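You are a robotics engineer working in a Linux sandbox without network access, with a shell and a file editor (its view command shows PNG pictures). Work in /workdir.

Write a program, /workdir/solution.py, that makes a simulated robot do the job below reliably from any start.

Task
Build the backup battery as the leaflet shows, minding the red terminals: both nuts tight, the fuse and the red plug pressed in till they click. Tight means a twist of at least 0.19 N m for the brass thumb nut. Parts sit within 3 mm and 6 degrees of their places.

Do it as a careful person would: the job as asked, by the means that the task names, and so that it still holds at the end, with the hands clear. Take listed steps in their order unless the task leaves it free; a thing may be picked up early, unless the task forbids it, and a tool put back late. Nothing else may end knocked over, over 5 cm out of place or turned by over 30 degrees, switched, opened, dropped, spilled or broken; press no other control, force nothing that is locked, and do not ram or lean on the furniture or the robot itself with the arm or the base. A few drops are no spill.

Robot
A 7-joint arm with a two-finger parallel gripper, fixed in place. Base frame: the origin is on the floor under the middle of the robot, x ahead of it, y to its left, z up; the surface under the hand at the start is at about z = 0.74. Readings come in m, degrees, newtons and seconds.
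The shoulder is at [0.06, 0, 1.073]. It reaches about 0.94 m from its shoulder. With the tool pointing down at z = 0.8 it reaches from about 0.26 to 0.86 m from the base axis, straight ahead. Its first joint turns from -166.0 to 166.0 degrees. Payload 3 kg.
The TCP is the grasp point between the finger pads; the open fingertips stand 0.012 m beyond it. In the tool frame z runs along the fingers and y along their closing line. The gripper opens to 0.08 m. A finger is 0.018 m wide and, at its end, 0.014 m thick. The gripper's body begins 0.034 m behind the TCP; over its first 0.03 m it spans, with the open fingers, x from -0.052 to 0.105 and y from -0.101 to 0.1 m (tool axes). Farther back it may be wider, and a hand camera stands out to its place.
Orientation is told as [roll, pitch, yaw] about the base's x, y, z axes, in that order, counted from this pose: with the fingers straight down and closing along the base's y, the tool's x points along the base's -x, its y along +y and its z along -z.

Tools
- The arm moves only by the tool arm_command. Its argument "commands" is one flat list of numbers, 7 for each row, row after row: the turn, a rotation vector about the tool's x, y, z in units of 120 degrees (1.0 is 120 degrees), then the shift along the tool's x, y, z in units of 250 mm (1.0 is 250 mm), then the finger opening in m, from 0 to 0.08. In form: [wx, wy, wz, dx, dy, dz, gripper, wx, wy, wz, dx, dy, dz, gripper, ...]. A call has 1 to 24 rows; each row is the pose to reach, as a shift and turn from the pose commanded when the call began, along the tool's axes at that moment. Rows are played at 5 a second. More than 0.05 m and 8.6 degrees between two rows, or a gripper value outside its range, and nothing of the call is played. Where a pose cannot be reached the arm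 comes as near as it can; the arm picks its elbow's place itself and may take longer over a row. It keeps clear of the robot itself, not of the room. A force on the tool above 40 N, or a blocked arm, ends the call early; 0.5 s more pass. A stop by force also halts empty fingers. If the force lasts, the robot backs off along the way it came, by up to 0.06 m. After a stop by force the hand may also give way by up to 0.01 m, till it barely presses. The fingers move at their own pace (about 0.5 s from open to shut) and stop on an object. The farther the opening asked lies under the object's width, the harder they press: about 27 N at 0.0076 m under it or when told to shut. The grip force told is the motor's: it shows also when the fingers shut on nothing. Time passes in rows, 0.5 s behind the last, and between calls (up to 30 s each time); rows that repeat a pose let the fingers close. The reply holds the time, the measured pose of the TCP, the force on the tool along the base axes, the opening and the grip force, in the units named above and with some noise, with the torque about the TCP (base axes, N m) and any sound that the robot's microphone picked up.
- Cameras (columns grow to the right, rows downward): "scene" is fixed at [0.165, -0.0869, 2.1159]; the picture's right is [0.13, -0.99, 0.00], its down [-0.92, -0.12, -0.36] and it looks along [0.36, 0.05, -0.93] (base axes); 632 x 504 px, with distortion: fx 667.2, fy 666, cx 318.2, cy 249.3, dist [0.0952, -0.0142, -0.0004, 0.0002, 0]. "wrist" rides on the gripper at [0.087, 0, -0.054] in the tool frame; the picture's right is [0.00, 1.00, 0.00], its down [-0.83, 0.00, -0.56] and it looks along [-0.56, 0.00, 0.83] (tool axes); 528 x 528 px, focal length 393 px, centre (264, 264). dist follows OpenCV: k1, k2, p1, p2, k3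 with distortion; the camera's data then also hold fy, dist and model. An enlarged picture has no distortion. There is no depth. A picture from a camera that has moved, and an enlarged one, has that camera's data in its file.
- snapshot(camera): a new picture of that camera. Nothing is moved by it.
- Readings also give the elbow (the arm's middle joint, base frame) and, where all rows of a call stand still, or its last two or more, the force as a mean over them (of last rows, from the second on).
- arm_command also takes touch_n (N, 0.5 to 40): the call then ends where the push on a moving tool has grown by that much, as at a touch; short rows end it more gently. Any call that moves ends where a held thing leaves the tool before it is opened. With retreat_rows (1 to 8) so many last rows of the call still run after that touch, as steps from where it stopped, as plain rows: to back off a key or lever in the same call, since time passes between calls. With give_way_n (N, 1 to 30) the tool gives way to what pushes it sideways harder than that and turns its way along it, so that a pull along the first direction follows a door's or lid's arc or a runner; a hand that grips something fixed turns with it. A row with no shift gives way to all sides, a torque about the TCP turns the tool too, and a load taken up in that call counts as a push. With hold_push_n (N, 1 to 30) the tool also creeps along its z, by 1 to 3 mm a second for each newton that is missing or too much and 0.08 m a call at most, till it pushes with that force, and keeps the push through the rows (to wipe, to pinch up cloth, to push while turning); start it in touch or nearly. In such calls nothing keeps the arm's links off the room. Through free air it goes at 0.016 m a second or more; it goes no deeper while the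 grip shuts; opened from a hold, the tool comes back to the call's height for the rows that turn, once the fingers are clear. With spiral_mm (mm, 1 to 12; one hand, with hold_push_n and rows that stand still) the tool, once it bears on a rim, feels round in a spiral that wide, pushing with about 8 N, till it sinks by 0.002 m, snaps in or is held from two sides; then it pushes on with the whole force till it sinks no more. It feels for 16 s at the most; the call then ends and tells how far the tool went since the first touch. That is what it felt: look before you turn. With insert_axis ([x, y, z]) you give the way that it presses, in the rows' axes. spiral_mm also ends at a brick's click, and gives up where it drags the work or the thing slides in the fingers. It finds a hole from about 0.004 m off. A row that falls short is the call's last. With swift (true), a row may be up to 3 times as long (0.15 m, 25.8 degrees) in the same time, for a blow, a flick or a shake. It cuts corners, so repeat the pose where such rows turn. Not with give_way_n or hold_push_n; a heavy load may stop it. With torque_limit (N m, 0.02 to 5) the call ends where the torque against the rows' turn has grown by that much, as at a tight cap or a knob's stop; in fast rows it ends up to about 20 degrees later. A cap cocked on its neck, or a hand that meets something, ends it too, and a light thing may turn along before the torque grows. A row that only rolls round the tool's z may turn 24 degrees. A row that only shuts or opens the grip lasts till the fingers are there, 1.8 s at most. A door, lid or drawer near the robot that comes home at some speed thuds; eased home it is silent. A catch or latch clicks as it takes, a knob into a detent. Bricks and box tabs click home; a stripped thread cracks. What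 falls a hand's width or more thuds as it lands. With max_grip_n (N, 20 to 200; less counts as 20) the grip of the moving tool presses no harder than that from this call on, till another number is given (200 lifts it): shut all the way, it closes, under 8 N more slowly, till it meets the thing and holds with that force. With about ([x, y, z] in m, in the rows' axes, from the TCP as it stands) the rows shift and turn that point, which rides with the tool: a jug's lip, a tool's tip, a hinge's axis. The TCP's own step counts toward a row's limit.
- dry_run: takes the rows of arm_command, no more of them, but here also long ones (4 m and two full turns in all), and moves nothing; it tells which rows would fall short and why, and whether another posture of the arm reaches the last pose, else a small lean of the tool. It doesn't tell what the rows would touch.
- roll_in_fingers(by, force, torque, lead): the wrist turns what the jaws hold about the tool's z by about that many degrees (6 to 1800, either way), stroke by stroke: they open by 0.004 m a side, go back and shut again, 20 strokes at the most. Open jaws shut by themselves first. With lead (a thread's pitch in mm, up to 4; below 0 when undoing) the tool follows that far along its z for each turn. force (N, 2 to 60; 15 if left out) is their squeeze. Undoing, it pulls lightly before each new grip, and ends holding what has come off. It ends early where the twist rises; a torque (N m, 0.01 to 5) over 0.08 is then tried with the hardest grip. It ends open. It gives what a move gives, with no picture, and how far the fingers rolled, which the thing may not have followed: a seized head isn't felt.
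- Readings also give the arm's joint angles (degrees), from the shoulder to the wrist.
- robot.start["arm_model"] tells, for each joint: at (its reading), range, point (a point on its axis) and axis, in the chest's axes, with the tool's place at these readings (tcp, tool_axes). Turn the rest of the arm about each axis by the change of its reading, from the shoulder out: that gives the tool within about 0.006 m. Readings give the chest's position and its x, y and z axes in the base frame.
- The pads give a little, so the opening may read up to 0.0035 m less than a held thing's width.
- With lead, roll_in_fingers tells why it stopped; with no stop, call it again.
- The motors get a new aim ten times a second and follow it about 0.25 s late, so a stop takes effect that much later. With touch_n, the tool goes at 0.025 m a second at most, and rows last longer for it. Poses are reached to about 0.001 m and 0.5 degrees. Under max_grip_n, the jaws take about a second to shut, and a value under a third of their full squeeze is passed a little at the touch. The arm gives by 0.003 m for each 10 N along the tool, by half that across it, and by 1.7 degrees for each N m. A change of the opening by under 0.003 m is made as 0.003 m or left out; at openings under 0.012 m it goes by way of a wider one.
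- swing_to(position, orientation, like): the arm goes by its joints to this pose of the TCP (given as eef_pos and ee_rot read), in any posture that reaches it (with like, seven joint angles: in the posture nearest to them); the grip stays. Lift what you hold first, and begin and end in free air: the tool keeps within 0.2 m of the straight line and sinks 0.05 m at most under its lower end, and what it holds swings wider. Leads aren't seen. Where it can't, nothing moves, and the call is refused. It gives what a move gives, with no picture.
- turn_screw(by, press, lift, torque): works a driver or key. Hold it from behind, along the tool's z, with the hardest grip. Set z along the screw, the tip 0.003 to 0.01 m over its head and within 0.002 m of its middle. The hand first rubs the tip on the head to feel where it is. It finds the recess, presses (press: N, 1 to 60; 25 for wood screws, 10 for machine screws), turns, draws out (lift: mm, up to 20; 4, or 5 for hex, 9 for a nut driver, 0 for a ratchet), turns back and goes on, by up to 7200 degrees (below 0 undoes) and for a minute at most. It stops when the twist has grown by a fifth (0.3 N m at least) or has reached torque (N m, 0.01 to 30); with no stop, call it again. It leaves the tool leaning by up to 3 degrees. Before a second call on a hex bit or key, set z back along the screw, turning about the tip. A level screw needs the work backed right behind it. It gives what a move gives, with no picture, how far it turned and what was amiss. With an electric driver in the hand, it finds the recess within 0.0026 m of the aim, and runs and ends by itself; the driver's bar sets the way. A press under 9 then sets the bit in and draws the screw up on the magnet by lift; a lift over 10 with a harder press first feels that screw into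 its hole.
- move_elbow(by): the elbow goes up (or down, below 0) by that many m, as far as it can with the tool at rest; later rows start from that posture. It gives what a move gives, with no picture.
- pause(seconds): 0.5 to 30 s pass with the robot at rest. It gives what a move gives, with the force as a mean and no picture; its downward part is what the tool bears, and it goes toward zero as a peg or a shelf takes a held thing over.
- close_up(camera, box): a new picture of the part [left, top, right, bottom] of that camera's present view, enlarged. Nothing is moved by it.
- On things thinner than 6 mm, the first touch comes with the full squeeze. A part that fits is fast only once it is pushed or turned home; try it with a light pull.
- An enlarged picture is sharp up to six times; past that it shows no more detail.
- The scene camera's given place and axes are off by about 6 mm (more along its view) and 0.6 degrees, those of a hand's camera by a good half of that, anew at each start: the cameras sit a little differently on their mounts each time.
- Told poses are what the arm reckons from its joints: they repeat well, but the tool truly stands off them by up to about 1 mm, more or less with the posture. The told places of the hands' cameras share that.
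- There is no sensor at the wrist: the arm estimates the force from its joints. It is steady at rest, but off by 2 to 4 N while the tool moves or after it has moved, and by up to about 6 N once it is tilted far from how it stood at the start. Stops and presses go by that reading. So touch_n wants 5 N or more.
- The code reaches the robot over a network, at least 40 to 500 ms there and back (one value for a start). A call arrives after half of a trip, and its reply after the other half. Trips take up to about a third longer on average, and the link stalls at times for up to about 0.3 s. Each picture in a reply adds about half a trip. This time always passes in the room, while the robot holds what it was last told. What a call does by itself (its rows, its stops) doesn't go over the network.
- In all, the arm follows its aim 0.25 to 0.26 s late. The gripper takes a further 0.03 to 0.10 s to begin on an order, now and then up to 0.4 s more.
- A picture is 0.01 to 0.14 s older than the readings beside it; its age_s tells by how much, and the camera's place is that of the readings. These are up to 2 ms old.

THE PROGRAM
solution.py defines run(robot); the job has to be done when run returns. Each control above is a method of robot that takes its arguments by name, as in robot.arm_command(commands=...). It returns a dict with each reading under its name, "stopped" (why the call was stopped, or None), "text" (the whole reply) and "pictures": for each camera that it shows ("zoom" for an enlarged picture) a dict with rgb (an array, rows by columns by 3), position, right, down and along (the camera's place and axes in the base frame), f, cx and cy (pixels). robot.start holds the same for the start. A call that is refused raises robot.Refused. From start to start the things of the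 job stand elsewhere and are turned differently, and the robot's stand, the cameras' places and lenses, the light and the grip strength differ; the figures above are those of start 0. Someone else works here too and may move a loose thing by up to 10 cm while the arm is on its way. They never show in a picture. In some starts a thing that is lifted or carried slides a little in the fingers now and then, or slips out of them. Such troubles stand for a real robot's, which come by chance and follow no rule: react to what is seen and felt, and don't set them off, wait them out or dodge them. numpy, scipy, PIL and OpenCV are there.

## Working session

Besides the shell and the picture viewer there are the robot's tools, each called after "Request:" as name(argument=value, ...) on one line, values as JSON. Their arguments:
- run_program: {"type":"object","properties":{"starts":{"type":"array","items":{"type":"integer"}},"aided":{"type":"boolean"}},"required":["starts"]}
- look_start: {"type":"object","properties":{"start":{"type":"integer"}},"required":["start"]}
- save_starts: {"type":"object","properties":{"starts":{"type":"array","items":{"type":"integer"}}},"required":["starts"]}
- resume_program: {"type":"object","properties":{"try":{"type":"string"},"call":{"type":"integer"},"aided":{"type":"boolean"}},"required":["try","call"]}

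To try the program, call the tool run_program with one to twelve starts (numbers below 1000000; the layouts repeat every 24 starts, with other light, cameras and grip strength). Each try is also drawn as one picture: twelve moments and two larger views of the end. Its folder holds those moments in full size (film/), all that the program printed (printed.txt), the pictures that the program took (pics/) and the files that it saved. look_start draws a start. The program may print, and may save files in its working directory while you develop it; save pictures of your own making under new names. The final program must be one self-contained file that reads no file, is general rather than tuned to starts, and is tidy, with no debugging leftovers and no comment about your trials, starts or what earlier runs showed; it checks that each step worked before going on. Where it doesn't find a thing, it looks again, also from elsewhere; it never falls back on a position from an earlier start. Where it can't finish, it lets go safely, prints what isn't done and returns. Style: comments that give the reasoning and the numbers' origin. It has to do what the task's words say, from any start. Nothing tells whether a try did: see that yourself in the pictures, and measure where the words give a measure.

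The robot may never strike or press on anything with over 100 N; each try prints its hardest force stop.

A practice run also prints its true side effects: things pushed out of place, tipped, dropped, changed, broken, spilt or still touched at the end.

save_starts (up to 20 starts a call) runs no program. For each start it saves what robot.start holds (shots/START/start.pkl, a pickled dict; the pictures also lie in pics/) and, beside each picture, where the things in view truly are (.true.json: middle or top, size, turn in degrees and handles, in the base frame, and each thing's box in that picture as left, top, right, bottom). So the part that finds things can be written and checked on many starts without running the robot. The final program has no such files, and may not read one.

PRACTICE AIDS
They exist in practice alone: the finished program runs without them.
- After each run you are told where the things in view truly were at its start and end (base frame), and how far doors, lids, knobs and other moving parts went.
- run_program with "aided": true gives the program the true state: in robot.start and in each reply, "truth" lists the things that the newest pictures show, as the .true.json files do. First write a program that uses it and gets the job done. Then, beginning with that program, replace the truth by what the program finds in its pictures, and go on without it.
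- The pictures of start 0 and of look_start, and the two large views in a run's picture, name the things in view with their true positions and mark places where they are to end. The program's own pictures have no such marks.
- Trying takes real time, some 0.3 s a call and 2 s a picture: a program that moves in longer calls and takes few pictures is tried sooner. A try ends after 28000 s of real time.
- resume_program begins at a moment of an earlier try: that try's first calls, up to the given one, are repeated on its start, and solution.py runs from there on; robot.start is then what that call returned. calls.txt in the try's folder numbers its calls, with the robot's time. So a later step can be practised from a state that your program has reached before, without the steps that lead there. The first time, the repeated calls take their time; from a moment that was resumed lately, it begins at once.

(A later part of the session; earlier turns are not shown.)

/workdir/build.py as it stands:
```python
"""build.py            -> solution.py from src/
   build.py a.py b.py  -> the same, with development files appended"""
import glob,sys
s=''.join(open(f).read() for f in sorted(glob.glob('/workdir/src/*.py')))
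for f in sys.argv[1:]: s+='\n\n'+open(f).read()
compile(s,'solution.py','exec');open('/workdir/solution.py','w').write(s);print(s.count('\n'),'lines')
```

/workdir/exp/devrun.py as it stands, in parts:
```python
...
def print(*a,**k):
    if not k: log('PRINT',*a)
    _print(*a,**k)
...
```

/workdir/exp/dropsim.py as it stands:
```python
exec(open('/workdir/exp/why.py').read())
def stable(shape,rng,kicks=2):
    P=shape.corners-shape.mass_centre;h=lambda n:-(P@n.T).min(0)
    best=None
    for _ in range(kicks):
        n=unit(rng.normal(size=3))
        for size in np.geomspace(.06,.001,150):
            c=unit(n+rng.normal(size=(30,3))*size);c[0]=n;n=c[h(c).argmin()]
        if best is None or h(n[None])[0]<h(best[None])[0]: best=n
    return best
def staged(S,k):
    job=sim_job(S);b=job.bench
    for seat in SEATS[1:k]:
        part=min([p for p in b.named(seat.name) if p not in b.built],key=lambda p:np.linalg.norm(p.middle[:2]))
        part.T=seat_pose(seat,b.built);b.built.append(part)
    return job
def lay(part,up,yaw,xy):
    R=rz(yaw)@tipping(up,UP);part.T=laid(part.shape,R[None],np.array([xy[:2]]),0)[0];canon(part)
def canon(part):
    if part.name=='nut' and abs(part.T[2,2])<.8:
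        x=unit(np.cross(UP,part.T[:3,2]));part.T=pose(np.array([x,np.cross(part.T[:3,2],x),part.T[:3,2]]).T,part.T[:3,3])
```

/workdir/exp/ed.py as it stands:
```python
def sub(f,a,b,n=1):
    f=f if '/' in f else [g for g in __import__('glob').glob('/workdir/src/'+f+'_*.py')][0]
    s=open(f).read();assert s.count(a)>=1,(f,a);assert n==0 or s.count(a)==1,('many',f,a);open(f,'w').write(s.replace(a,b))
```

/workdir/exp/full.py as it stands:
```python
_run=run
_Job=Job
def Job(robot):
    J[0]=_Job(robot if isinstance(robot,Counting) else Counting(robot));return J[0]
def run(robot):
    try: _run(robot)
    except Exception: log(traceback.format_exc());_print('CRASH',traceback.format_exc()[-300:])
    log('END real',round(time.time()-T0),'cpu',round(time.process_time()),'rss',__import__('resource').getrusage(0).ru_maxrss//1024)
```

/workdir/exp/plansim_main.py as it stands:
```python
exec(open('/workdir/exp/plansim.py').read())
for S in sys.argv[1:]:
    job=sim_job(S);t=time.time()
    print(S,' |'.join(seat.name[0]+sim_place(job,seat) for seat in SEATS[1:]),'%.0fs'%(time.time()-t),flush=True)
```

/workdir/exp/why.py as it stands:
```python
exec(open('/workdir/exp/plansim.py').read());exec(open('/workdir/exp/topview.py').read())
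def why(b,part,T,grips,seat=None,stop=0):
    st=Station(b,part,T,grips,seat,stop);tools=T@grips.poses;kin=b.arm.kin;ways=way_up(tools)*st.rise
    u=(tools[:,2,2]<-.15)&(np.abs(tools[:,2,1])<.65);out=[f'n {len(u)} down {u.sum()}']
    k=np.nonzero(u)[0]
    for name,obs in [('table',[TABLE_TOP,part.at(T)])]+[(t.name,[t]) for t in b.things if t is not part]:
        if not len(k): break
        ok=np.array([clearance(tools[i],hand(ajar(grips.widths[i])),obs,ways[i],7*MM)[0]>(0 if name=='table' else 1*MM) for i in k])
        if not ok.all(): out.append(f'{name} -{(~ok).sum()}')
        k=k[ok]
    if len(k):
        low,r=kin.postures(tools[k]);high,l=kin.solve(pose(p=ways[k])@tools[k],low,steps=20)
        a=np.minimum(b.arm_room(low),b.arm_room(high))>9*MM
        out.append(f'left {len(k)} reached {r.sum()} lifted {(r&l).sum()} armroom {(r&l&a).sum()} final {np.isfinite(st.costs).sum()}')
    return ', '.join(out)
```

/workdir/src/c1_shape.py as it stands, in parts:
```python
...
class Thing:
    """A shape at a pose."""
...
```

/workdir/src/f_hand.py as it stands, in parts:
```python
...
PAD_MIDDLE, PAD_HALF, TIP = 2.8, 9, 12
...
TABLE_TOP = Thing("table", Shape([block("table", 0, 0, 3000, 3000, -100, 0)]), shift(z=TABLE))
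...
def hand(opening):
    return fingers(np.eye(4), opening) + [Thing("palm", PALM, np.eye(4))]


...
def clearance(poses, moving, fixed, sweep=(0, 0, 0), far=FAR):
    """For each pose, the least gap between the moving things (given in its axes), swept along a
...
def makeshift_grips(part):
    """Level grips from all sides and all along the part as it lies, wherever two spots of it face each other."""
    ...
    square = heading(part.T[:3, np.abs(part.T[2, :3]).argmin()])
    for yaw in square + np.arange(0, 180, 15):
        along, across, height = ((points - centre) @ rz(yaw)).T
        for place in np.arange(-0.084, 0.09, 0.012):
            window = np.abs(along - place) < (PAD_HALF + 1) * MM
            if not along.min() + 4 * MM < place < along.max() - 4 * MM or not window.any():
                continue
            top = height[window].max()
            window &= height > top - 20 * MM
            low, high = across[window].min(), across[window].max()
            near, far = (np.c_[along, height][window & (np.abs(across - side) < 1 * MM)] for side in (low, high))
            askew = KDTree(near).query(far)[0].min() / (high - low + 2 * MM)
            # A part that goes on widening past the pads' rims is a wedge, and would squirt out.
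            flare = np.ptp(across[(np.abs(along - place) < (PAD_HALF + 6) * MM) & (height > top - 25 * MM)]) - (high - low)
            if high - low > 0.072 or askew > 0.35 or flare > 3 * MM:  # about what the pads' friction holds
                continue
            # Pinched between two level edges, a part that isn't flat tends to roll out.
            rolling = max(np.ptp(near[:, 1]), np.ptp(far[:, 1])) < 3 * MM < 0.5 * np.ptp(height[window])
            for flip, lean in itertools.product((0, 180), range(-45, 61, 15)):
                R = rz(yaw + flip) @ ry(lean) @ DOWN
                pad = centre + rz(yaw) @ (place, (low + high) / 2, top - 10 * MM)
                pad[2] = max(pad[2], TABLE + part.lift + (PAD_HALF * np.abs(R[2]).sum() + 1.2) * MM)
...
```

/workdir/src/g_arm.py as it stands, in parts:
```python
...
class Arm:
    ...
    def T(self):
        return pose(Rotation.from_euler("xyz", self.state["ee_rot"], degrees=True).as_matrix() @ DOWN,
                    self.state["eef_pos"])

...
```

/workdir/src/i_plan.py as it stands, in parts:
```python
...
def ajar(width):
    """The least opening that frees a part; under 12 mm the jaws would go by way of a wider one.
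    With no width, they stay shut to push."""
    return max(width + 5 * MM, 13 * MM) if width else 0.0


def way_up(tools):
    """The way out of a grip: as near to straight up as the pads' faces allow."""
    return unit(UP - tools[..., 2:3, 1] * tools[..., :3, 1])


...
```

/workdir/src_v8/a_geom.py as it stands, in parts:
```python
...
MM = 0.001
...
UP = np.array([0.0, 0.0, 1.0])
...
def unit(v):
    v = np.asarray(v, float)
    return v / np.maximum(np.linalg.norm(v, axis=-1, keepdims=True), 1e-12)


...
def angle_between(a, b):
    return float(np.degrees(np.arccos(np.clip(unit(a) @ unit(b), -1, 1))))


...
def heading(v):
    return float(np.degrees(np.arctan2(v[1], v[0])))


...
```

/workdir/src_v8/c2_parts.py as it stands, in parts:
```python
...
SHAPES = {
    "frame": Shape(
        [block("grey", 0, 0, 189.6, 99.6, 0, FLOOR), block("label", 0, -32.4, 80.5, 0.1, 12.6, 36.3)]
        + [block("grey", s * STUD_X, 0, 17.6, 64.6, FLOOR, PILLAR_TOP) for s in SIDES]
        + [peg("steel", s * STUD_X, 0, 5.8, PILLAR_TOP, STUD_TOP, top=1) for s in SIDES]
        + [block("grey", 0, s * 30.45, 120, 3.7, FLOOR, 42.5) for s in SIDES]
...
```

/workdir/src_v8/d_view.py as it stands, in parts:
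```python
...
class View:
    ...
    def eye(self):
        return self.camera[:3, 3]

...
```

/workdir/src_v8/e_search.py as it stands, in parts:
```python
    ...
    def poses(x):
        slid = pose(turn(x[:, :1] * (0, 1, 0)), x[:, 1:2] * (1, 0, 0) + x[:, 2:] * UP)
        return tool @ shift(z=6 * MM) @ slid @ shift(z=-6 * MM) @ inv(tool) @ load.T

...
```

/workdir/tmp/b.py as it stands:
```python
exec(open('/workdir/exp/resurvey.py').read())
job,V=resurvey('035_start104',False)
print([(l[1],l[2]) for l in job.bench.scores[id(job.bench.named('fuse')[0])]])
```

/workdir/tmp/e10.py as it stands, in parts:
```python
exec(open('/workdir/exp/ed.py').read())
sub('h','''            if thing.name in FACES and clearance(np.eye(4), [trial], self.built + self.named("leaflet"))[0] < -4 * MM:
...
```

```bash
cd /workdir && python3 - <<'EOF'
exec(open('/workdir/exp/ed.py').read())
sub('f','''            window &= height > top - 20 * MM
''','''            level = height > top - 20 * MM
            window &= level
''')
sub('f','''np.ptp(across[(np.abs(along - place) < (PAD_HALF + 6) * MM) & (height > top - 25 * MM)]) - (high - low)''','''np.ptp(across[level & (np.abs(along - place) < (PAD_HALF + 6) * MM)]) - (high - low)''')
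EOF
cat > tmp/a.py <<'EOF'
exec(open('/workdir/exp/dropsim.py').read())
def show(name,up):
    p=Thing(name,SHAPES[name],np.eye(4));lay(p,unit(np.array(up,float)),0,(.5,0))
    g=makeshift_grips(p);T=p.T@g.poses;k=np.nonzero((T[:,2,2]<-.999))[0][::2]
    ok=[i for i in k if clearance(T[i],hand(ajar(g.widths[i])),[TABLE_TOP,p],way_up(T[i])*.09,2*MM)[0]>0]
    print(name,up,'tilt %.0f'%angle_between(p.T[:3,2],UP),[(round(g.widths[i]*1e3),round(heading(T[i,:3,1]))%180,(g.poses[i,:3,3]*1e3).round().tolist(),round(g.costs[i],1)) for i in ok])
show('link',(np.sin(np.radians(127)),0,np.cos(np.radians(127))));show('link',(0,0,1));show('cell',(1,0,0));show('lid',(0,.47,.88));show('plug',(.95,0,-.31));show('fuse',(1,0,0))
EOF
python3 tmp/a.py;  OMP_NUM_THREADS=1; (timeout 550 python3 exp/plansim_main.py 27 > tmp/o1.txt 2>&1 &  timeout 550 python3 exp/plansim_main.py 34 > tmp/o2.txt 2>&1; wait); cat tmp/o1.txt tmp/o2.txt | cut -c1-420
```

```text
link (np.float64(0.7986355100472927), 0, np.float64(-0.6018150231520484)) tilt 127 [(22, 45, [8.0, -7.0, -7.0], np.float64(9.1)), (20, 60, [5.0, -4.0, -6.0], np.float64(9.7)), (18, 75, [3.0, -1.0, -5.0], np.float64(10.3)), (16, 90, [1.0, -0.0, -4.0], np.float64(8.8)), (16, 90, [14.0, -0.0, 1.0], np.float64(8.0)), (18, 105, [3.0, 1.0, -5.0], np.float64(11.0)), (18, 105, [14.0, -0.0, 1.0], np.float64(10.6)), (20, 120, [5.0, 4.0, -6.0], np.float64(10.5)), (20, 135, [9.0, 7.0, -6.0], np.float64(9.3))]
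link (0, 0, 1) tilt 0 [(16, 90, [-12.0, 0.0, 19.0], np.float64(8.8)), (16, 90, [0.0, 0.0, 19.0], np.float64(8.0)), (16, 90, [12.0, 0.0, 19.0], np.float64(8.8)), (16, 105, [-12.0, -2.0, 19.0], np.float64(8.9)), (18, 105, [0.0, -0.0, 19.0], np.float64(9.6)), (16, 105, [12.0, 2.0, 19.0], np.float64(8.9)), (18, 120, [-11.0, -5.0, 19.0], np.float64(8.8)), (20, 120, [0.0, -0.0, 19.0], np.float64(9.5)), (18, 120, [11.0, 5.0, 19.0], np.float64(8.8)), (20, 135, [0.0, -0.0, 19.0], np.float64(8.0)), (18, 150, [-5.0, -11.0, 19.0], np.float64(8.8)), (20, 150, [0.0, -0.0, 19.0], np.float64(9.5)), (18, 150, [5.0, 11.0, 19.0], np.float64(8.8)), (18, 165, [0.0, -0.0, 19.0], np.float64(9.6)), (16, 0, [0.0, -0.0, 19.0], np.float64(8.0)), (18, 15, [0.0, -0.0, 19.0], np.float64(9.6)), (18, 30, [5.0, -11.0, 19.0], np.float64(8.8)), (20, 30, [0.0, -0.0, 19.0], np.float64(9.5)), (18, 30, [-5.0, 11.0, 19.0], np.float64(8.8)), (20, 45, [0.0, -0.0, 19.0], np.float64(8.0)), (18, 60, [11.0, -5.0, 19.0], np.float64(8.8)), (20, 60, [0.0, -0.0, 19.0], np.float64(9.4)), (18, 60, [-11.0, 5.0, 19.0], np.float64(8.8)), (16, 75, [12.0, -2.0, 19.0], np.float64(8.9)), (18, 75, [0.0, -0.0, 19.0], np.float64(9.6)), (16, 75, [-12.0, 2.0, 19.0], np.float64(8.9))]
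cell (1, 0, 0) tilt 90 [(62, 75, [6.0, -1.0, 8.0], np.float64(10.9)), (64, 75, [6.0, 0.0, 20.0], np.float64(11.4)), (64, 75, [6.0, 0.0, 32.0], np.float64(10.6)), (64, 75, [6.0, 0.0, 45.0], np.float64(9.8)), (64, 75, [6.0, 0.0, 57.0], np.float64(11.0)), (64, 75, [6.0, -0.0, 70.0], np.float64(11.3)), (60, 75, [6.0, 1.0, 82.0], np.float64(10.4)), (56, 75, [6.0, 3.0, 93.0], np.float64(12.2)), (58, 90, [6.0, -0.0, 9.0], np.float64(10.4)), (58, 90, [6.0, 0.0, 21.0], np.float64(9.6)), (58, 90, [6.0, 0.0, 33.0], np.float64(8.8)), (58, 90, [6.0, 0.0, 45.0], np.float64(8.0)), (58, 90, [6.0, 0.0, 57.0], np.float64(8.8)), (58, 90, [6.0, 0.0, 69.0], np.float64(9.6)), (58, 90, [6.0, 0.0, 81.0], np.float64(10.4)), (58, 90, [6.0, 0.0, 93.0], np.float64(11.2)), (62, 105, [6.0, 1.0, 8.0], np.float64(10.9)), (64, 105, [6.0, -0.0, 20.0], np.float64(11.4)), (64, 105, [6.0, -0.0, 32.0], np.float64(10.6)), (64, 105, [6.0, -0.0, 45.0], np.float64(9.8)), (64, 105, [6.0, -0.0, 57.0], np.float64(10.6)), (64, 105, [6.0, 0.0, 70.0], np.float64(11.4)), (60, 105, [6.0, -1.0, 82.0], np.float64(10.4)), (56, 105, [6.0, -3.0, 93.0], np.float64(12.6)), (70, 120, [6.0, 2.0, 18.0], np.float64(10.8)), (58, 120, [6.0, -9.0, 95.0], np.float64(11.2))]
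lid (0, 0.47, 0.88) tilt 28 [(42, 90, [-72.0, 20.0, 16.0], np.float64(17.6)), (40, 90, [-60.0, 23.0, 18.0], np.float64(16.5)), (60, 90, [-48.0, 13.0, 23.0], np.float64(15.2)), (60, 90, [-36.0, 13.0, 23.0], np.float64(14.4)), (60, 90, [-24.0, 13.0, 22.0], np.float64(13.6)), (62, 90, [-12.0, 13.0, 39.0], np.float64(13.3)), (62, 90, [-0.0, 13.0, 39.0], np.float64(12.5)), (62, 90, [12.0, 13.0, 39.0], np.float64(13.3)), (56, 90, [24.0, 15.0, 20.0], np.float64(14.2)), (56, 90, [36.0, 15.0, 21.0], np.float64(15.0)), (56, 90, [48.0, 16.0, 22.0], np.float64(15.8)), (42, 90, [72.0, 20.0, 16.0], np.float64(17.6)), (44, 105, [-90.0, 17.0, 17.0], np.float64(16.3)), (46, 105, [-78.0, 19.0, 16.0], np.float64(17.7)), (68, 105, [-51.0, 13.0, 24.0], np.float64(16.7)), (66, 105, [-39.0, 14.0, 23.0], np.float64(14.8)), (68, 105, [-12.0, 13.0, 39.0], np.float64(14.6)), (66, 105, [0.0, 14.0, 38.0], np.float64(12.4)), (62, 105, [23.0, 15.0, 20.0], np.float64(15.4)), (58, 105, [35.0, 16.0, 19.0], np.float64(10.9)), (46, 105, [58.0, 23.0, 18.0], np.float64(19.1)), (52, 105, [71.0, 19.0, 17.0], np.float64(19.7)), (48, 105, [83.0, 20.0, 16.0], np.float64(18.8)), (62, 135, [65.0, 27.0, 16.0], np.float64(17.4)), (44, 75, [90.0, 18.0, 17.0], np.float64(20.5)), (46, 75, [78.0, 19.0, 16.0], np.float64(17.7)), (62, 75, [51.0, 16.0, 22.0], np.float64(17.0)), (60, 75, [39.0, 17.0, 21.0], np.float64(11.0)), (68, 75, [11.0, 13.0, 39.0], np.float64(14.6)), (66, 75, [-1.0, 14.0, 38.0], np.float64(12.4)), (68, 75, [-24.0, 13.0, 23.0], np.float64(15.4)), (64, 75, [-36.0, 14.0, 22.0], np.float64(14.4)), (46, 75, [-58.0, 23.0, 18.0], np.float64(19.1)), (52, 75, [-71.0, 19.0, 17.0], np.float64(19.7)), (48, 75, [-83.0, 20.0, 16.0], np.float64(18.8))]
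plug (0.95, 0, -0.31) tilt 108 [(38, 0, [4.0, -0.0, 17.0], np.float64(8.5)), (42, 15, [5.0, 0.0, 19.0], np.float64(9.0)), (42, 30, [5.0, -1.0, 20.0], np.float64(8.8)), (40, 45, [5.0, -2.0, 20.0], np.float64(10.6)), (36, 45, [8.0, 6.0, 30.0], np.float64(10.0)), (32, 60, [2.0, -7.0, 9.0], np.float64(11.3)), (38, 60, [5.0, -3.0, 20.0], np.float64(8.2)), (38, 60, [8.0, 3.0, 30.0], np.float64(9.0)), (34, 75, [5.0, -1.0, 19.0], np.float64(9.3)), (34, 75, [8.0, 1.0, 30.0], np.float64(9.7)), (30, 90, [1.0, -0.0, 7.0], np.float64(8.8)), (30, 90, [5.0, -0.0, 19.0], np.float64(8.0)), (30, 90, [8.0, -0.0, 30.0], np.float64(8.8)), (34, 105, [5.0, 1.0, 19.0], np.float64(9.1)), (34, 105, [8.0, -1.0, 30.0], np.float64(9.8)), (38, 120, [5.0, 3.0, 20.0], np.float64(8.2)), (38, 120, [8.0, -3.0, 30.0], np.float64(9.0)), (40, 135, [5.0, 2.0, 20.0], np.float64(10.6)), (36, 135, [8.0, -6.0, 30.0], np.float64(10.0)), (42, 150, [5.0, 1.0, 20.0], np.float64(8.8)), (42, 165, [5.0, -0.0, 19.0], np.float64(9.0))]
fuse (1, 0, 0) tilt 90 [(34, 0, [9.0, -0.0, 16.0], np.float64(8.0)), (36, 15, [9.0, -10.0, 15.0], np.float64(9.9)), (38, 15, [9.0, 2.0, 17.0], np.float64(10.2)), (34, 15, [9.0, 14.0, 18.0], np.float64(8.9)), (40, 30, [9.0, -8.0, 12.0], np.float64(9.4)), (40, 30, [9.0, 2.0, 18.0], np.float64(8.6)), (40, 45, [9.0, -6.0, 12.0], np.float64(9.4)), (40, 45, [9.0, 2.0, 20.0], np.float64(8.6)), (36, 60, [9.0, -4.0, 11.0], np.float64(11.2)), (36, 60, [9.0, 1.0, 22.0], np.float64(8.5)), (32, 75, [9.0, -2.0, 11.0], np.float64(9.0)), (34, 75, [9.0, 0.0, 22.0], np.float64(9.9)), (30, 90, [9.0, -0.0, 11.0], np.float64(8.8)), (30, 90, [9.0, 0.0, 23.0], np.float64(8.0)), (32, 105, [9.0, 2.0, 11.0], np.float64(9.1)), (34, 105, [9.0, -0.0, 22.0], np.float64(9.6)), (36, 120, [9.0, 4.0, 11.0], np.float64(11.2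)), (36, 120, [9.0, -1.0, 22.0], np.float64(8.6)), (40, 135, [9.0, 6.0, 12.0], np.float64(9.4)), (40, 135, [9.0, -2.0, 20.0], np.float64(8.6)), (40, 150, [9.0, 8.0, 12.0], np.float64(9.5)), (40, 150, [9.0, -2.0, 18.0], np.float64(8.7)), (36, 165, [9.0, 10.0, 15.0], np.float64(9.9)), (38, 165, [9.0, -2.0, 17.0], np.float64(10.6)), (34, 165, [9.0, -14.0, 18.0], np.float64(8.9))]
27 c 18>18 |c 6>6 |c 12>12 |c 18>18 |d 0>0 |d 0>0 |d 0>0 |l 12>12 |l 12>12 |l 12>12[0] 12>12 |l AHEAD [-28. -21.   0.] 5>6 |n 0>0 |n SHOVE [-25.   0.   0.] lean27 5s 18>18 |f 6>6[90] 12>78 |p 30>78 29s
34 c 18>18 |c 6>6 |c 30>30[0] 6>6 |c 12>12[0] 18>18 |d 0>0 |d 0>0 |d 0>0 |l 12>12 |l 12>12 |l SHOVE [-80.   0.   0.] lean20 2s 0>0M[0] 12>12 |l 20>30 |n 0>0 |n 0>0 |f 12>78 |p 30>78 41s
```

```bash
cd /workdir && python3 build.py exp/devrun.py exp/hooks.py exp/full.py && rm -rf src_v9 && cp -r src src_v9; df -h /workdir | tail -1
```

```text
2657 lines
/dev/vda        252G   12G   70G  15% /
```

Request:
run_program(starts=[12,13,14,15,16,17])

```text
start 12: the program ran to its end; ended at 991 s after 690 calls; force stops 1, the hardest at 41 N; side effects: none; picture: runs/037_start12/film.png
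truly, at the start (base frame, m): battery frame middle [0.536, 0.589, 0.821], turned 39.0 degrees; blue battery cell middle [0.482, 0.399, 0.79], turned -64.0 degrees; blue battery cell middle [0.345, 0.544, 0.79], turned 70.0 degrees; blue battery cell middle [0.288, 0.8, 0.79], turned -87.0 degrees; blue battery cell middle [0.182, 0.703, 0.79], turned -31.0 degrees; green cell divider middle [0.259, 0.675, 0.796], turned -33.0 degrees; orange cell link middle [0.805, 0.313, 0.753], turned 84.0 degrees; green cell divider middle [0.295, 0.652, 0.796], turned -33.0 degrees; orange cell link middle [0.33, 0.432, 0.753], turned -32.0 degrees; green cell divider middle [0.326, 0.631, 0.796], turned -33.0 degrees; orange cell link middle [0.729, 0.233, 0.753], turned 98.0 degrees; black battery lid middle [0.741, 0.559, 0.764], turned -63.0 degrees; brass thumb nut middle [0.527, 0.152, 0.748], turned 105.0 degrees; brass thumb nut middle [0.456, 0.29, 0.748], turned 53.0 degrees; yellow fuse middle [0.565, 0.484, 0.744], turned 43.0 degrees; red isolator plug middle [0.643, 0.217, 0.749], turned -97.0 degrees
truly, at the end (base frame, m): battery frame middle [0.536, 0.585, 0.821], turned 39.0 degrees; blue battery cell middle [0.524, 0.575, 0.799], turned -141.0 degrees; blue battery cell middle [0.501, 0.556, 0.799], turned 39.0 degrees; blue battery cell middle [0.572, 0.614, 0.799], turned -141.0 degrees; blue battery cell middle [0.548, 0.594, 0.799], turned 39.0 degrees; black battery lid middle [0.537, 0.585, 0.878], turned 39.0 degrees; brass thumb nut middle [0.483, 0.541, 0.893], turned 75.0 degrees; brass thumb nut middle [0.589, 0.629, 0.899], turned -125.0 degrees; yellow fuse middle [0.565, 0.484, 0.744], turned 43.0 degrees; backup battery leaflet middle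 [0.608, 0.892, 0.873], turned -56.0 degrees; lid rest middle [0.735, 0.417, 0.756], turned -45.0 degrees; link board middle [0.594, 0.368, 0.747], turned -45.0 degrees
cell 4: a fuse lies 0.000 m from where it was
the right divider: a fuse lies 0.000 m from where it was
the right nut: the hand can't stand upright over the nut
the right nut: the hand can't stand upright over the nut
the right nut: the hand can't stand upright over the nut
Given up: the right nut isn't fast.
Not done: the right nut, the fuse, the plug.

start 13: the program ran to its end; ended at 2141 s after 1232 calls; force stops 0; side effects: none; picture: runs/037_start13/film.png
truly, at the start (base frame, m): battery frame middle [0.531, 0.512, 0.821], turned 48.0 degrees; blue battery cell middle [0.271, 0.755, 0.79], turned 161.0 degrees; blue battery cell middle [0.488, 0.665, 0.79], turned -150.0 degrees; blue battery cell middle [0.255, 0.598, 0.79], turned -110.0 degrees; green cell divider middle [0.352, 0.67, 0.796], turned -43.0 degrees; orange cell link middle [0.403, 0.342, 0.753], turned -137.0 degrees; green cell divider middle [0.382, 0.64, 0.796], turned -43.0 degrees; orange cell link middle [0.578, 0.224, 0.753], turned -85.0 degrees; green cell divider middle [0.41, 0.615, 0.796], turned -43.0 degrees; orange cell link middle [0.449, 0.119, 0.753], turned 109.0 degrees; black battery lid middle [0.805, 0.452, 0.764], turned 102.0 degrees; brass thumb nut middle [0.491, 0.202, 0.748], turned 160.0 degrees; brass thumb nut middle [0.482, 0.111, 0.748], turned 40.0 degrees; yellow fuse middle [0.556, 0.412, 0.744], turned -43.0 degrees; red isolator plug middle [0.572, 0.127, 0.749], turned -50.0 degrees; divider rack middle [0.382, 0.641, 0.755], turned -43.0 degrees
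truly, at the end (base frame, m): battery frame middle [0.534, 0.509, 0.821], turned 47.0 degrees; blue battery cell middle [0.524, 0.497, 0.799], turned -133.0 degrees; blue battery cell middle [0.503, 0.475, 0.799], turned 47.0 degrees; blue battery cell middle [0.565, 0.542, 0.799], turned -133.0 degrees; blue battery cell middle [0.544, 0.52, 0.799], turned 47.0 degrees; black battery lid middle [0.535, 0.509, 0.878], turned 47.0 degrees; brass thumb nut middle [0.486, 0.459, 0.893], turned -14.0 degrees; brass thumb nut middle [0.581, 0.559, 0.893], turned 33.0 degrees; yellow fuse middle [0.51, 0.482, 0.904], turned 47.0 degrees; red isolator plug middle [0.56, 0.535, 0.906], turned 46.0 degrees; link board middle [0.559, 0.332, 0.747], turned -45.0 degrees; lid rest middle [0.7, 0.382, 0.756], turned -45.0 degrees; backup battery leaflet middle [0.578, 0.822, 0.873], turned -37.0 degrees; divider rack middle [0.384, 0.659, 0.755], turned -25.0 degrees; fuse block middle [0.662, 0.279, 0.748], turned -45.0 degrees
cell 2: the cell slipped out of the fingers
cell 2: the cell slipped out of the fingers
cell 2: a rack lies 0.018 m from where it was
the left divider: the divider can't be made out from there
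the left divider: the divider can't be made out from there
the left divider: the divider isn't where it was
the left nut: the nut seems to have been moved
the left nut: the nut isn't where it was
the right nut: the nut slipped out of the fingers
The battery is built.

start 14: the program ran to its end; ended at 1447 s after 1000 calls; force stops 0; side effects: none; picture: runs/037_start14/film.png
truly, at the start (base frame, m): battery frame middle [0.378, 0.441, 0.821], turned -132.0 degrees; blue battery cell middle [0.403, 0.747, 0.79], turned -41.0 degrees; blue battery cell middle [0.431, 0.609, 0.79], turned -18.0 degrees; blue battery cell middle [0.189, 0.695, 0.79], turned 104.0 degrees; blue battery cell middle [0.203, 0.496, 0.79], turned -57.0 degrees; green cell divider middle [0.256, 0.583, 0.796], turned -55.0 degrees; orange cell link middle [0.604, 0.35, 0.769], turned -47.0 degrees; green cell divider middle [0.281, 0.549, 0.796], turned -55.0 degrees; orange cell link middle [0.595, 0.581, 0.753], turned 176.0 degrees; green cell divider middle [0.302, 0.518, 0.796], turned -55.0 degrees; orange cell link middle [0.245, 0.465, 0.753], turned -144.0 degrees; black battery lid middle [0.771, 0.411, 0.769], turned 25.0 degrees; brass thumb nut middle [0.759, 0.206, 0.748], turned -64.0 degrees; brass thumb nut middle [0.523, 0.275, 0.748], turned -82.0 degrees; yellow fuse middle [0.646, 0.529, 0.744], turned -136.0 degrees; red isolator plug middle [0.552, 0.209, 0.749], turned -164.0 degrees
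truly, at the end (base frame, m): battery frame middle [0.378, 0.443, 0.821], turned -133.0 degrees; black battery lid middle [0.378, 0.443, 0.878], turned -133.0 degrees; brass thumb nut middle [0.331, 0.392, 0.893], turned 50.0 degrees; yellow fuse middle [0.402, 0.469, 0.903], turned -133.0 degrees; red isolator plug middle [0.353, 0.417, 0.906], turned -133.0 degrees; divider rack middle [0.28, 0.549, 0.755], turned -55.0 degrees; link board middle [0.523, 0.368, 0.747], turned -45.0 degrees; fuse block middle [0.625, 0.317, 0.748], turned -42.0 degrees
the plug: the plug lies otherwise than it seemed
The battery is built.

start 15: the program ran to its end; ended at 1553 s after 1104 calls; force stops 0; side effects: none; picture: runs/037_start15/film.png
truly, at the start (base frame, m): battery frame middle [0.404, -0.294, 0.821], turned 123.0 degrees; blue battery cell middle [0.563, -0.269, 0.79], turned 117.0 degrees; blue battery cell middle [0.51, -0.625, 0.79], turned 47.0 degrees; blue battery cell middle [0.472, -0.106, 0.79], turned -133.0 degrees; blue battery cell middle [0.78, -0.218, 0.79], turned -50.0 degrees; green cell divider middle [0.612, -0.37, 0.796], turned -119.0 degrees; orange cell link middle [0.425, -0.535, 0.753], turned -45.0 degrees; green cell divider middle [0.592, -0.407, 0.796], turned -119.0 degrees; orange cell link middle [0.49, -0.535, 0.753], turned -17.0 degrees; green cell divider middle [0.574, -0.44, 0.796], turned -119.0 degrees; orange cell link middle [0.179, -0.506, 0.753], turned -141.0 degrees; black battery lid middle [0.397, -0.788, 0.764], turned 5.0 degrees; brass thumb nut middle [0.495, -0.448, 0.748], turned -38.0 degrees; brass thumb nut middle [0.141, -0.693, 0.748], turned 5.0 degrees; yellow fuse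 middle [0.392, -0.436, 0.744], turned 77.0 degrees; red isolator plug middle [0.265, -0.351, 0.749], turned -168.0 degrees
truly, at the end (base frame, m): battery frame middle [0.406, -0.293, 0.821], turned 124.0 degrees; blue battery cell middle [0.397, -0.28, 0.799], turned 124.0 degrees; blue battery cell middle [0.432, -0.331, 0.799], turned 124.0 degrees; blue battery cell middle [0.415, -0.306, 0.799], turned -56.0 degrees; blue battery cell middle [0.38, -0.255, 0.799], turned -56.0 degrees; black battery lid middle [0.407, -0.292, 0.878], turned 124.0 degrees; brass thumb nut middle [0.445, -0.35, 0.893], turned 149.0 degrees; brass thumb nut middle [0.367, -0.236, 0.893], turned 29.0 degrees; yellow fuse middle [0.427, -0.322, 0.903], turned -55.0 degrees; red isolator plug middle [0.386, -0.263, 0.906], turned -56.0 degrees; divider rack middle [0.593, -0.405, 0.755], turned -119.0 degrees; link board middle [0.297, -0.523, 0.747], turned -135.0 degrees
the rear link: the link seems to have been moved
the rear link: the link isn't where it was
the right nut: the nut lies otherwise than it seemed
the right nut: the nut lies otherwise than it seemed
the right nut: the nut slipped out of the fingers
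the right nut: it won't go in
The battery is built.

start 16: the program ran to its end; ended at 1325 s after 885 calls; force stops 0; side effects: none; picture: runs/037_start16/film.png
truly, at the start (base frame, m): battery frame middle [0.697, 0.028, 0.821], turned 14.0 degrees; blue battery cell middle [0.713, 0.332, 0.79], turned 30.0 degrees; blue battery cell middle [0.507, 0.04, 0.79], turned 115.0 degrees; blue battery cell middle [0.577, 0.353, 0.79], turned -149.0 degrees; blue battery cell middle [0.456, 0.119, 0.79], turned -41.0 degrees; green cell divider middle [0.685, 0.228, 0.796], turned -62.0 degrees; orange cell link middle [0.456, -0.087, 0.753], turned 9.0 degrees; green cell divider middle [0.704, 0.191, 0.796], turned -62.0 degrees; orange cell link middle [0.514, -0.265, 0.753], turned -144.0 degrees; green cell divider middle [0.722, 0.157, 0.796], turned -62.0 degrees; orange cell link middle [0.644, -0.354, 0.753], turned 43.0 degrees; black battery lid middle [0.807, -0.217, 0.768], turned -153.0 degrees; brass thumb nut middle [0.426, -0.002, 0.748], turned 137.0 degrees; brass thumb nut middle [0.454, -0.369, 0.748], turned -15.0 degrees; yellow fuse middle [0.518, -0.083, 0.744], turned 71.0 degrees; red isolator plug middle [0.43, -0.177, 0.749], turned 82.0 degrees
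truly, at the end (base frame, m): battery frame middle [0.699, 0.025, 0.821], turned 11.0 degrees; black battery lid middle [0.699, 0.024, 0.878], turned 11.0 degrees; brass thumb nut middle [0.766, 0.038, 0.893], turned 81.0 degrees; brass thumb nut middle [0.631, 0.011, 0.893], turned -1.0 degrees; yellow fuse middle [0.664, 0.017, 0.903], turned -168.0 degrees; red isolator plug middle [0.735, 0.031, 0.906], turned -169.0 degrees; divider rack middle [0.704, 0.191, 0.755], turned -62.0 degrees; link board middle [0.58, -0.16, 0.747], turned -90.0 degrees; backup battery leaflet middle [0.997, 0.232, 0.873], turned -90.0 degrees; lid rest middle [0.752, -0.268, 0.756], turned -65.0 degrees; fuse block middle [0.615, -0.27, 0.748], turned -90.0 degrees
The battery is built.

start 17: the program ran to its end; ended at 1369 s after 1053 calls; force stops 0; side effects: none; picture: runs/037_start17/film.png
truly, at the start (base frame, m): battery frame middle [0.462, -0.402, 0.821], turned -132.0 degrees; blue battery cell middle [0.551, -0.516, 0.79], turned -135.0 degrees; blue battery cell middle [0.602, -0.196, 0.79], turned -1.0 degrees; blue battery cell middle [0.362, -0.204, 0.79], turned 122.0 degrees; blue battery cell middle [0.496, -0.113, 0.79], turned 89.0 degrees; green cell divider middle [0.672, -0.257, 0.796], turned -130.0 degrees; orange cell link middle [0.305, -0.348, 0.753], turned -41.0 degrees; green cell divider middle [0.645, -0.29, 0.796], turned -130.0 degrees; orange cell link middle [0.44, -0.279, 0.753], turned 26.0 degrees; green cell divider middle [0.621, -0.318, 0.796], turned -130.0 degrees; orange cell link middle [0.409, -0.723, 0.753], turned -7.0 degrees; black battery lid middle [0.083, -0.621, 0.764], turned -36.0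 degrees; brass thumb nut middle [0.252, -0.511, 0.748], turned 119.0 degrees; brass thumb nut middle [0.31, -0.316, 0.748], turned 150.0 degrees; yellow fuse middle [0.187, -0.332, 0.744], turned -61.0 degrees; red isolator plug middle [0.145, -0.476, 0.749], turned 100.0 degrees
truly, at the end (base frame, m): battery frame middle [0.461, -0.401, 0.821], turned -132.0 degrees; blue battery cell middle [0.492, -0.367, 0.799], turned -133.0 degrees; blue battery cell middle [0.472, -0.389, 0.799], turned 47.0 degrees; black battery lid middle [0.461, -0.401, 0.878], turned -133.0 degrees; brass thumb nut middle [0.508, -0.35, 0.893], turned 8.0 degrees; brass thumb nut middle [0.415, -0.451, 0.893], turned 5.0 degrees; yellow fuse middle [0.485, -0.375, 0.903], turned 48.0 degrees; red isolator plug middle [0.436, -0.428, 0.906], turned -132.0 degrees; link board middle [0.332, -0.488, 0.747], turned -135.0 degrees; lid rest middle [0.382, -0.629, 0.756], turned -135.0 degrees; fuse block middle [0.279, -0.59, 0.748], turned -135.0 degrees; divider rack middle [0.646, -0.289, 0.755], turned -130.0 degrees
the middle divider: the divider has shifted in the fingers
the left front link: the link seems to have been moved
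the left front link: the link isn't where it was
the fuse: it won't go in
The battery is built.
```

```bash
cd /workdir; tail -22 runs/037_start12/log.txt | cut -c1-200; grep -B5 -A3 "its limit" runs/037_start12/log.txt | cut -c1-200; grep -B4 "0.000 m" runs/037_start12/log.txt | cut -c1-200; tail -qn1 runs/037*/log.txt
```

```text
[ 639  926.1]   battery 0.63 [-0.6  -1.59 -0.56]mm [-0.18  0.27 -0.77]deg
[ 639  926.1]   sits [-1.87 -0.09  0.17]mm [-0.26  0.2  -0.  ]deg
[ 639  926.1] VERIFY the left nut True 0.79 0.90
[ 639  926.1] checkpoint 12 real 1351
[ 639  926.1] plan the right nut at [0.46 0.29 0.75] w 25.0 tcp [-1.83  0.   18.61] lean 12>12 seat cost 0.6 0.8s
[ 645  938.0]   inspect [0.7  0.79] [-0.22 -0.17 -0.  ]mm [0. 0. 0.]deg lift -0.0 tilt 0
[ 655  951.5]   load 0.74 [ 0.79 -0.47 -0.77]mm [ 0.11 -0.24  0.01]deg g 0.0236 30.6
[ 660  960.4]   load 0.79 [1.33 0.07 0.14]mm [-0.14  0.04  0.14]deg g 0.0236 30.6
[ 660  960.4]   battery 0.75 [-0.45 -0.17  0.89]mm [ 0.04 -0.18  0.61]deg
[ 663  963.0]   load 0.78 [ 0.21 -0.06  0.38]mm [-0.08  0.05 -0.01]deg g 0.0236 30.5
[ 663  963.0]   battery 0.72 [0.15 0.1  0.26]mm [0.02 0.01 0.08]deg
[ 674  973.0]   load 0.77 [-0.59  0.27 -0.18]mm [ 0.22  0.15 -0.06]deg g 0.0236 31.1
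[ 679  977.8]   battery 0.74 [ 0.16 -0.13 -0.28]mm [-0.01  0.08 -0.06]deg
[ 679  977.8]   sits [-1.    1.24  5.44]mm [-0.18  0.03  0.  ]deg
[ 679  977.8] VERIFY the right nut True 0.76 0.90
[ 680  980.0] PRINT the right nut: the hand can't stand upright over the nut
[ 683  983.7] PRINT the right nut: the hand can't stand upright over the nut
[ 686  987.6] PRINT the right nut: the hand can't stand upright over the nut
[ 688  989.0]    ! arm_command None F [-0.3, 1.0, -0.1] g 0.0328 None ['out of reach, approached as far as the arm can: row 1 (row 1: the arm is stretched; short by 0.006 m and 0.0 degrees)']
[ 688  989.9] PRINT Given up: the right nut isn't fast.
[ 689  991.0] PRINT Not done: the right nut, the fuse, the plug.
[ 689  991.0] END real 1427 cpu 109 rss 426
[  82  133.3]   sits [ 0.29 -0.15  0.62]mm [ 0.12 -0.13  0.02]deg
[  82  133.3] VERIFY cell 1 True 0.58 0.47
[  82  133.3] checkpoint 1 real 212
[  82  133.3] plan cell 3 at [0.18 0.7  0.79] w 56.0 tcp [-0.61  0.   81.77] lean 6>6 seat cost 0.2 0.6s
[  88  141.3]   inspect [0.6 0.5] [ 0.11  0.18 -0.  ]mm [-0.    0.   -0.25]deg lift -0.0 tilt 0
[  95  149.9]    ! arm_command stopped in row 1: the force on the tool passed its limit at 41 N (the readings are from after the stop); the c F [-0.1, 0.3, 0.9] g 0.056 None []
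[  99  155.1]   load 0.54 [-0.73 -0.13 -1.09]mm [-0.72  0.19 -0.23]deg g 0.056 30.6
[ 103  161.5]   load 0.55 [ 0.26 -0.82  0.25]mm [-0.13 -0.02 -0.02]deg g 0.056 31.3
[ 103  161.5]   battery 0.47 [-0.35 -0.24  0.7 ]mm [-0.02  0.05  0.03]deg
[ 169  251.4]   load 0.53 [-0.03 -0.3  -0.04]mm [-0.36 -0.35  0.11]deg g 0.056 31.3
[ 174  256.7]   load 0.49 [-0.25 -0.19  0.07]mm [-0.    0.05 -0.1 ]deg g 0.056 30.4
[ 174  256.7]   recover fuse [0.57 0.48 0.74] shows (np.float64(-0.4444538335606715), np.float64(1.234643723436733))
[ 183  270.7]   found [0.57 0.48 0.74] [0.83 0.7 ] lift -0.0 tilt 90
[ 183  270.7] PRINT cell 4: a fuse lies 0.000 m from where it was
--
[ 300  433.9]   load 0.79 [-0.08  0.45  1.26]mm [ 0.18 -0.38 -0.02]deg g 0.016 31.0
[ 305  443.9]   load 0.81 [-0.61 -0.67 -0.81]mm [-0.06  0.13 -0.09]deg g 0.016 30.8
[ 305  443.9]   recover fuse [0.57 0.48 0.74] shows (np.float64(-0.36686655008849206), np.float64(1.4361189446172298))
[ 314  457.6]   found [0.57 0.48 0.74] [0.75 0.66] lift -0.0 tilt 90
[ 314  457.6] PRINT the right divider: a fuse lies 0.000 m from where it was
[ 689  991.0] END real 1427 cpu 109 rss 426
[1231 2140.6] END real 2567 cpu 204 rss 488
[1000 1446.8] END real 2077 cpu 153 rss 385
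[1103 1553.3] END real 2160 cpu 160 rss 408
[ 885 1325.2] END real 1890 cpu 116 rss 401
[1053 1368.5] END real 2020 cpu 151 rss 421
```

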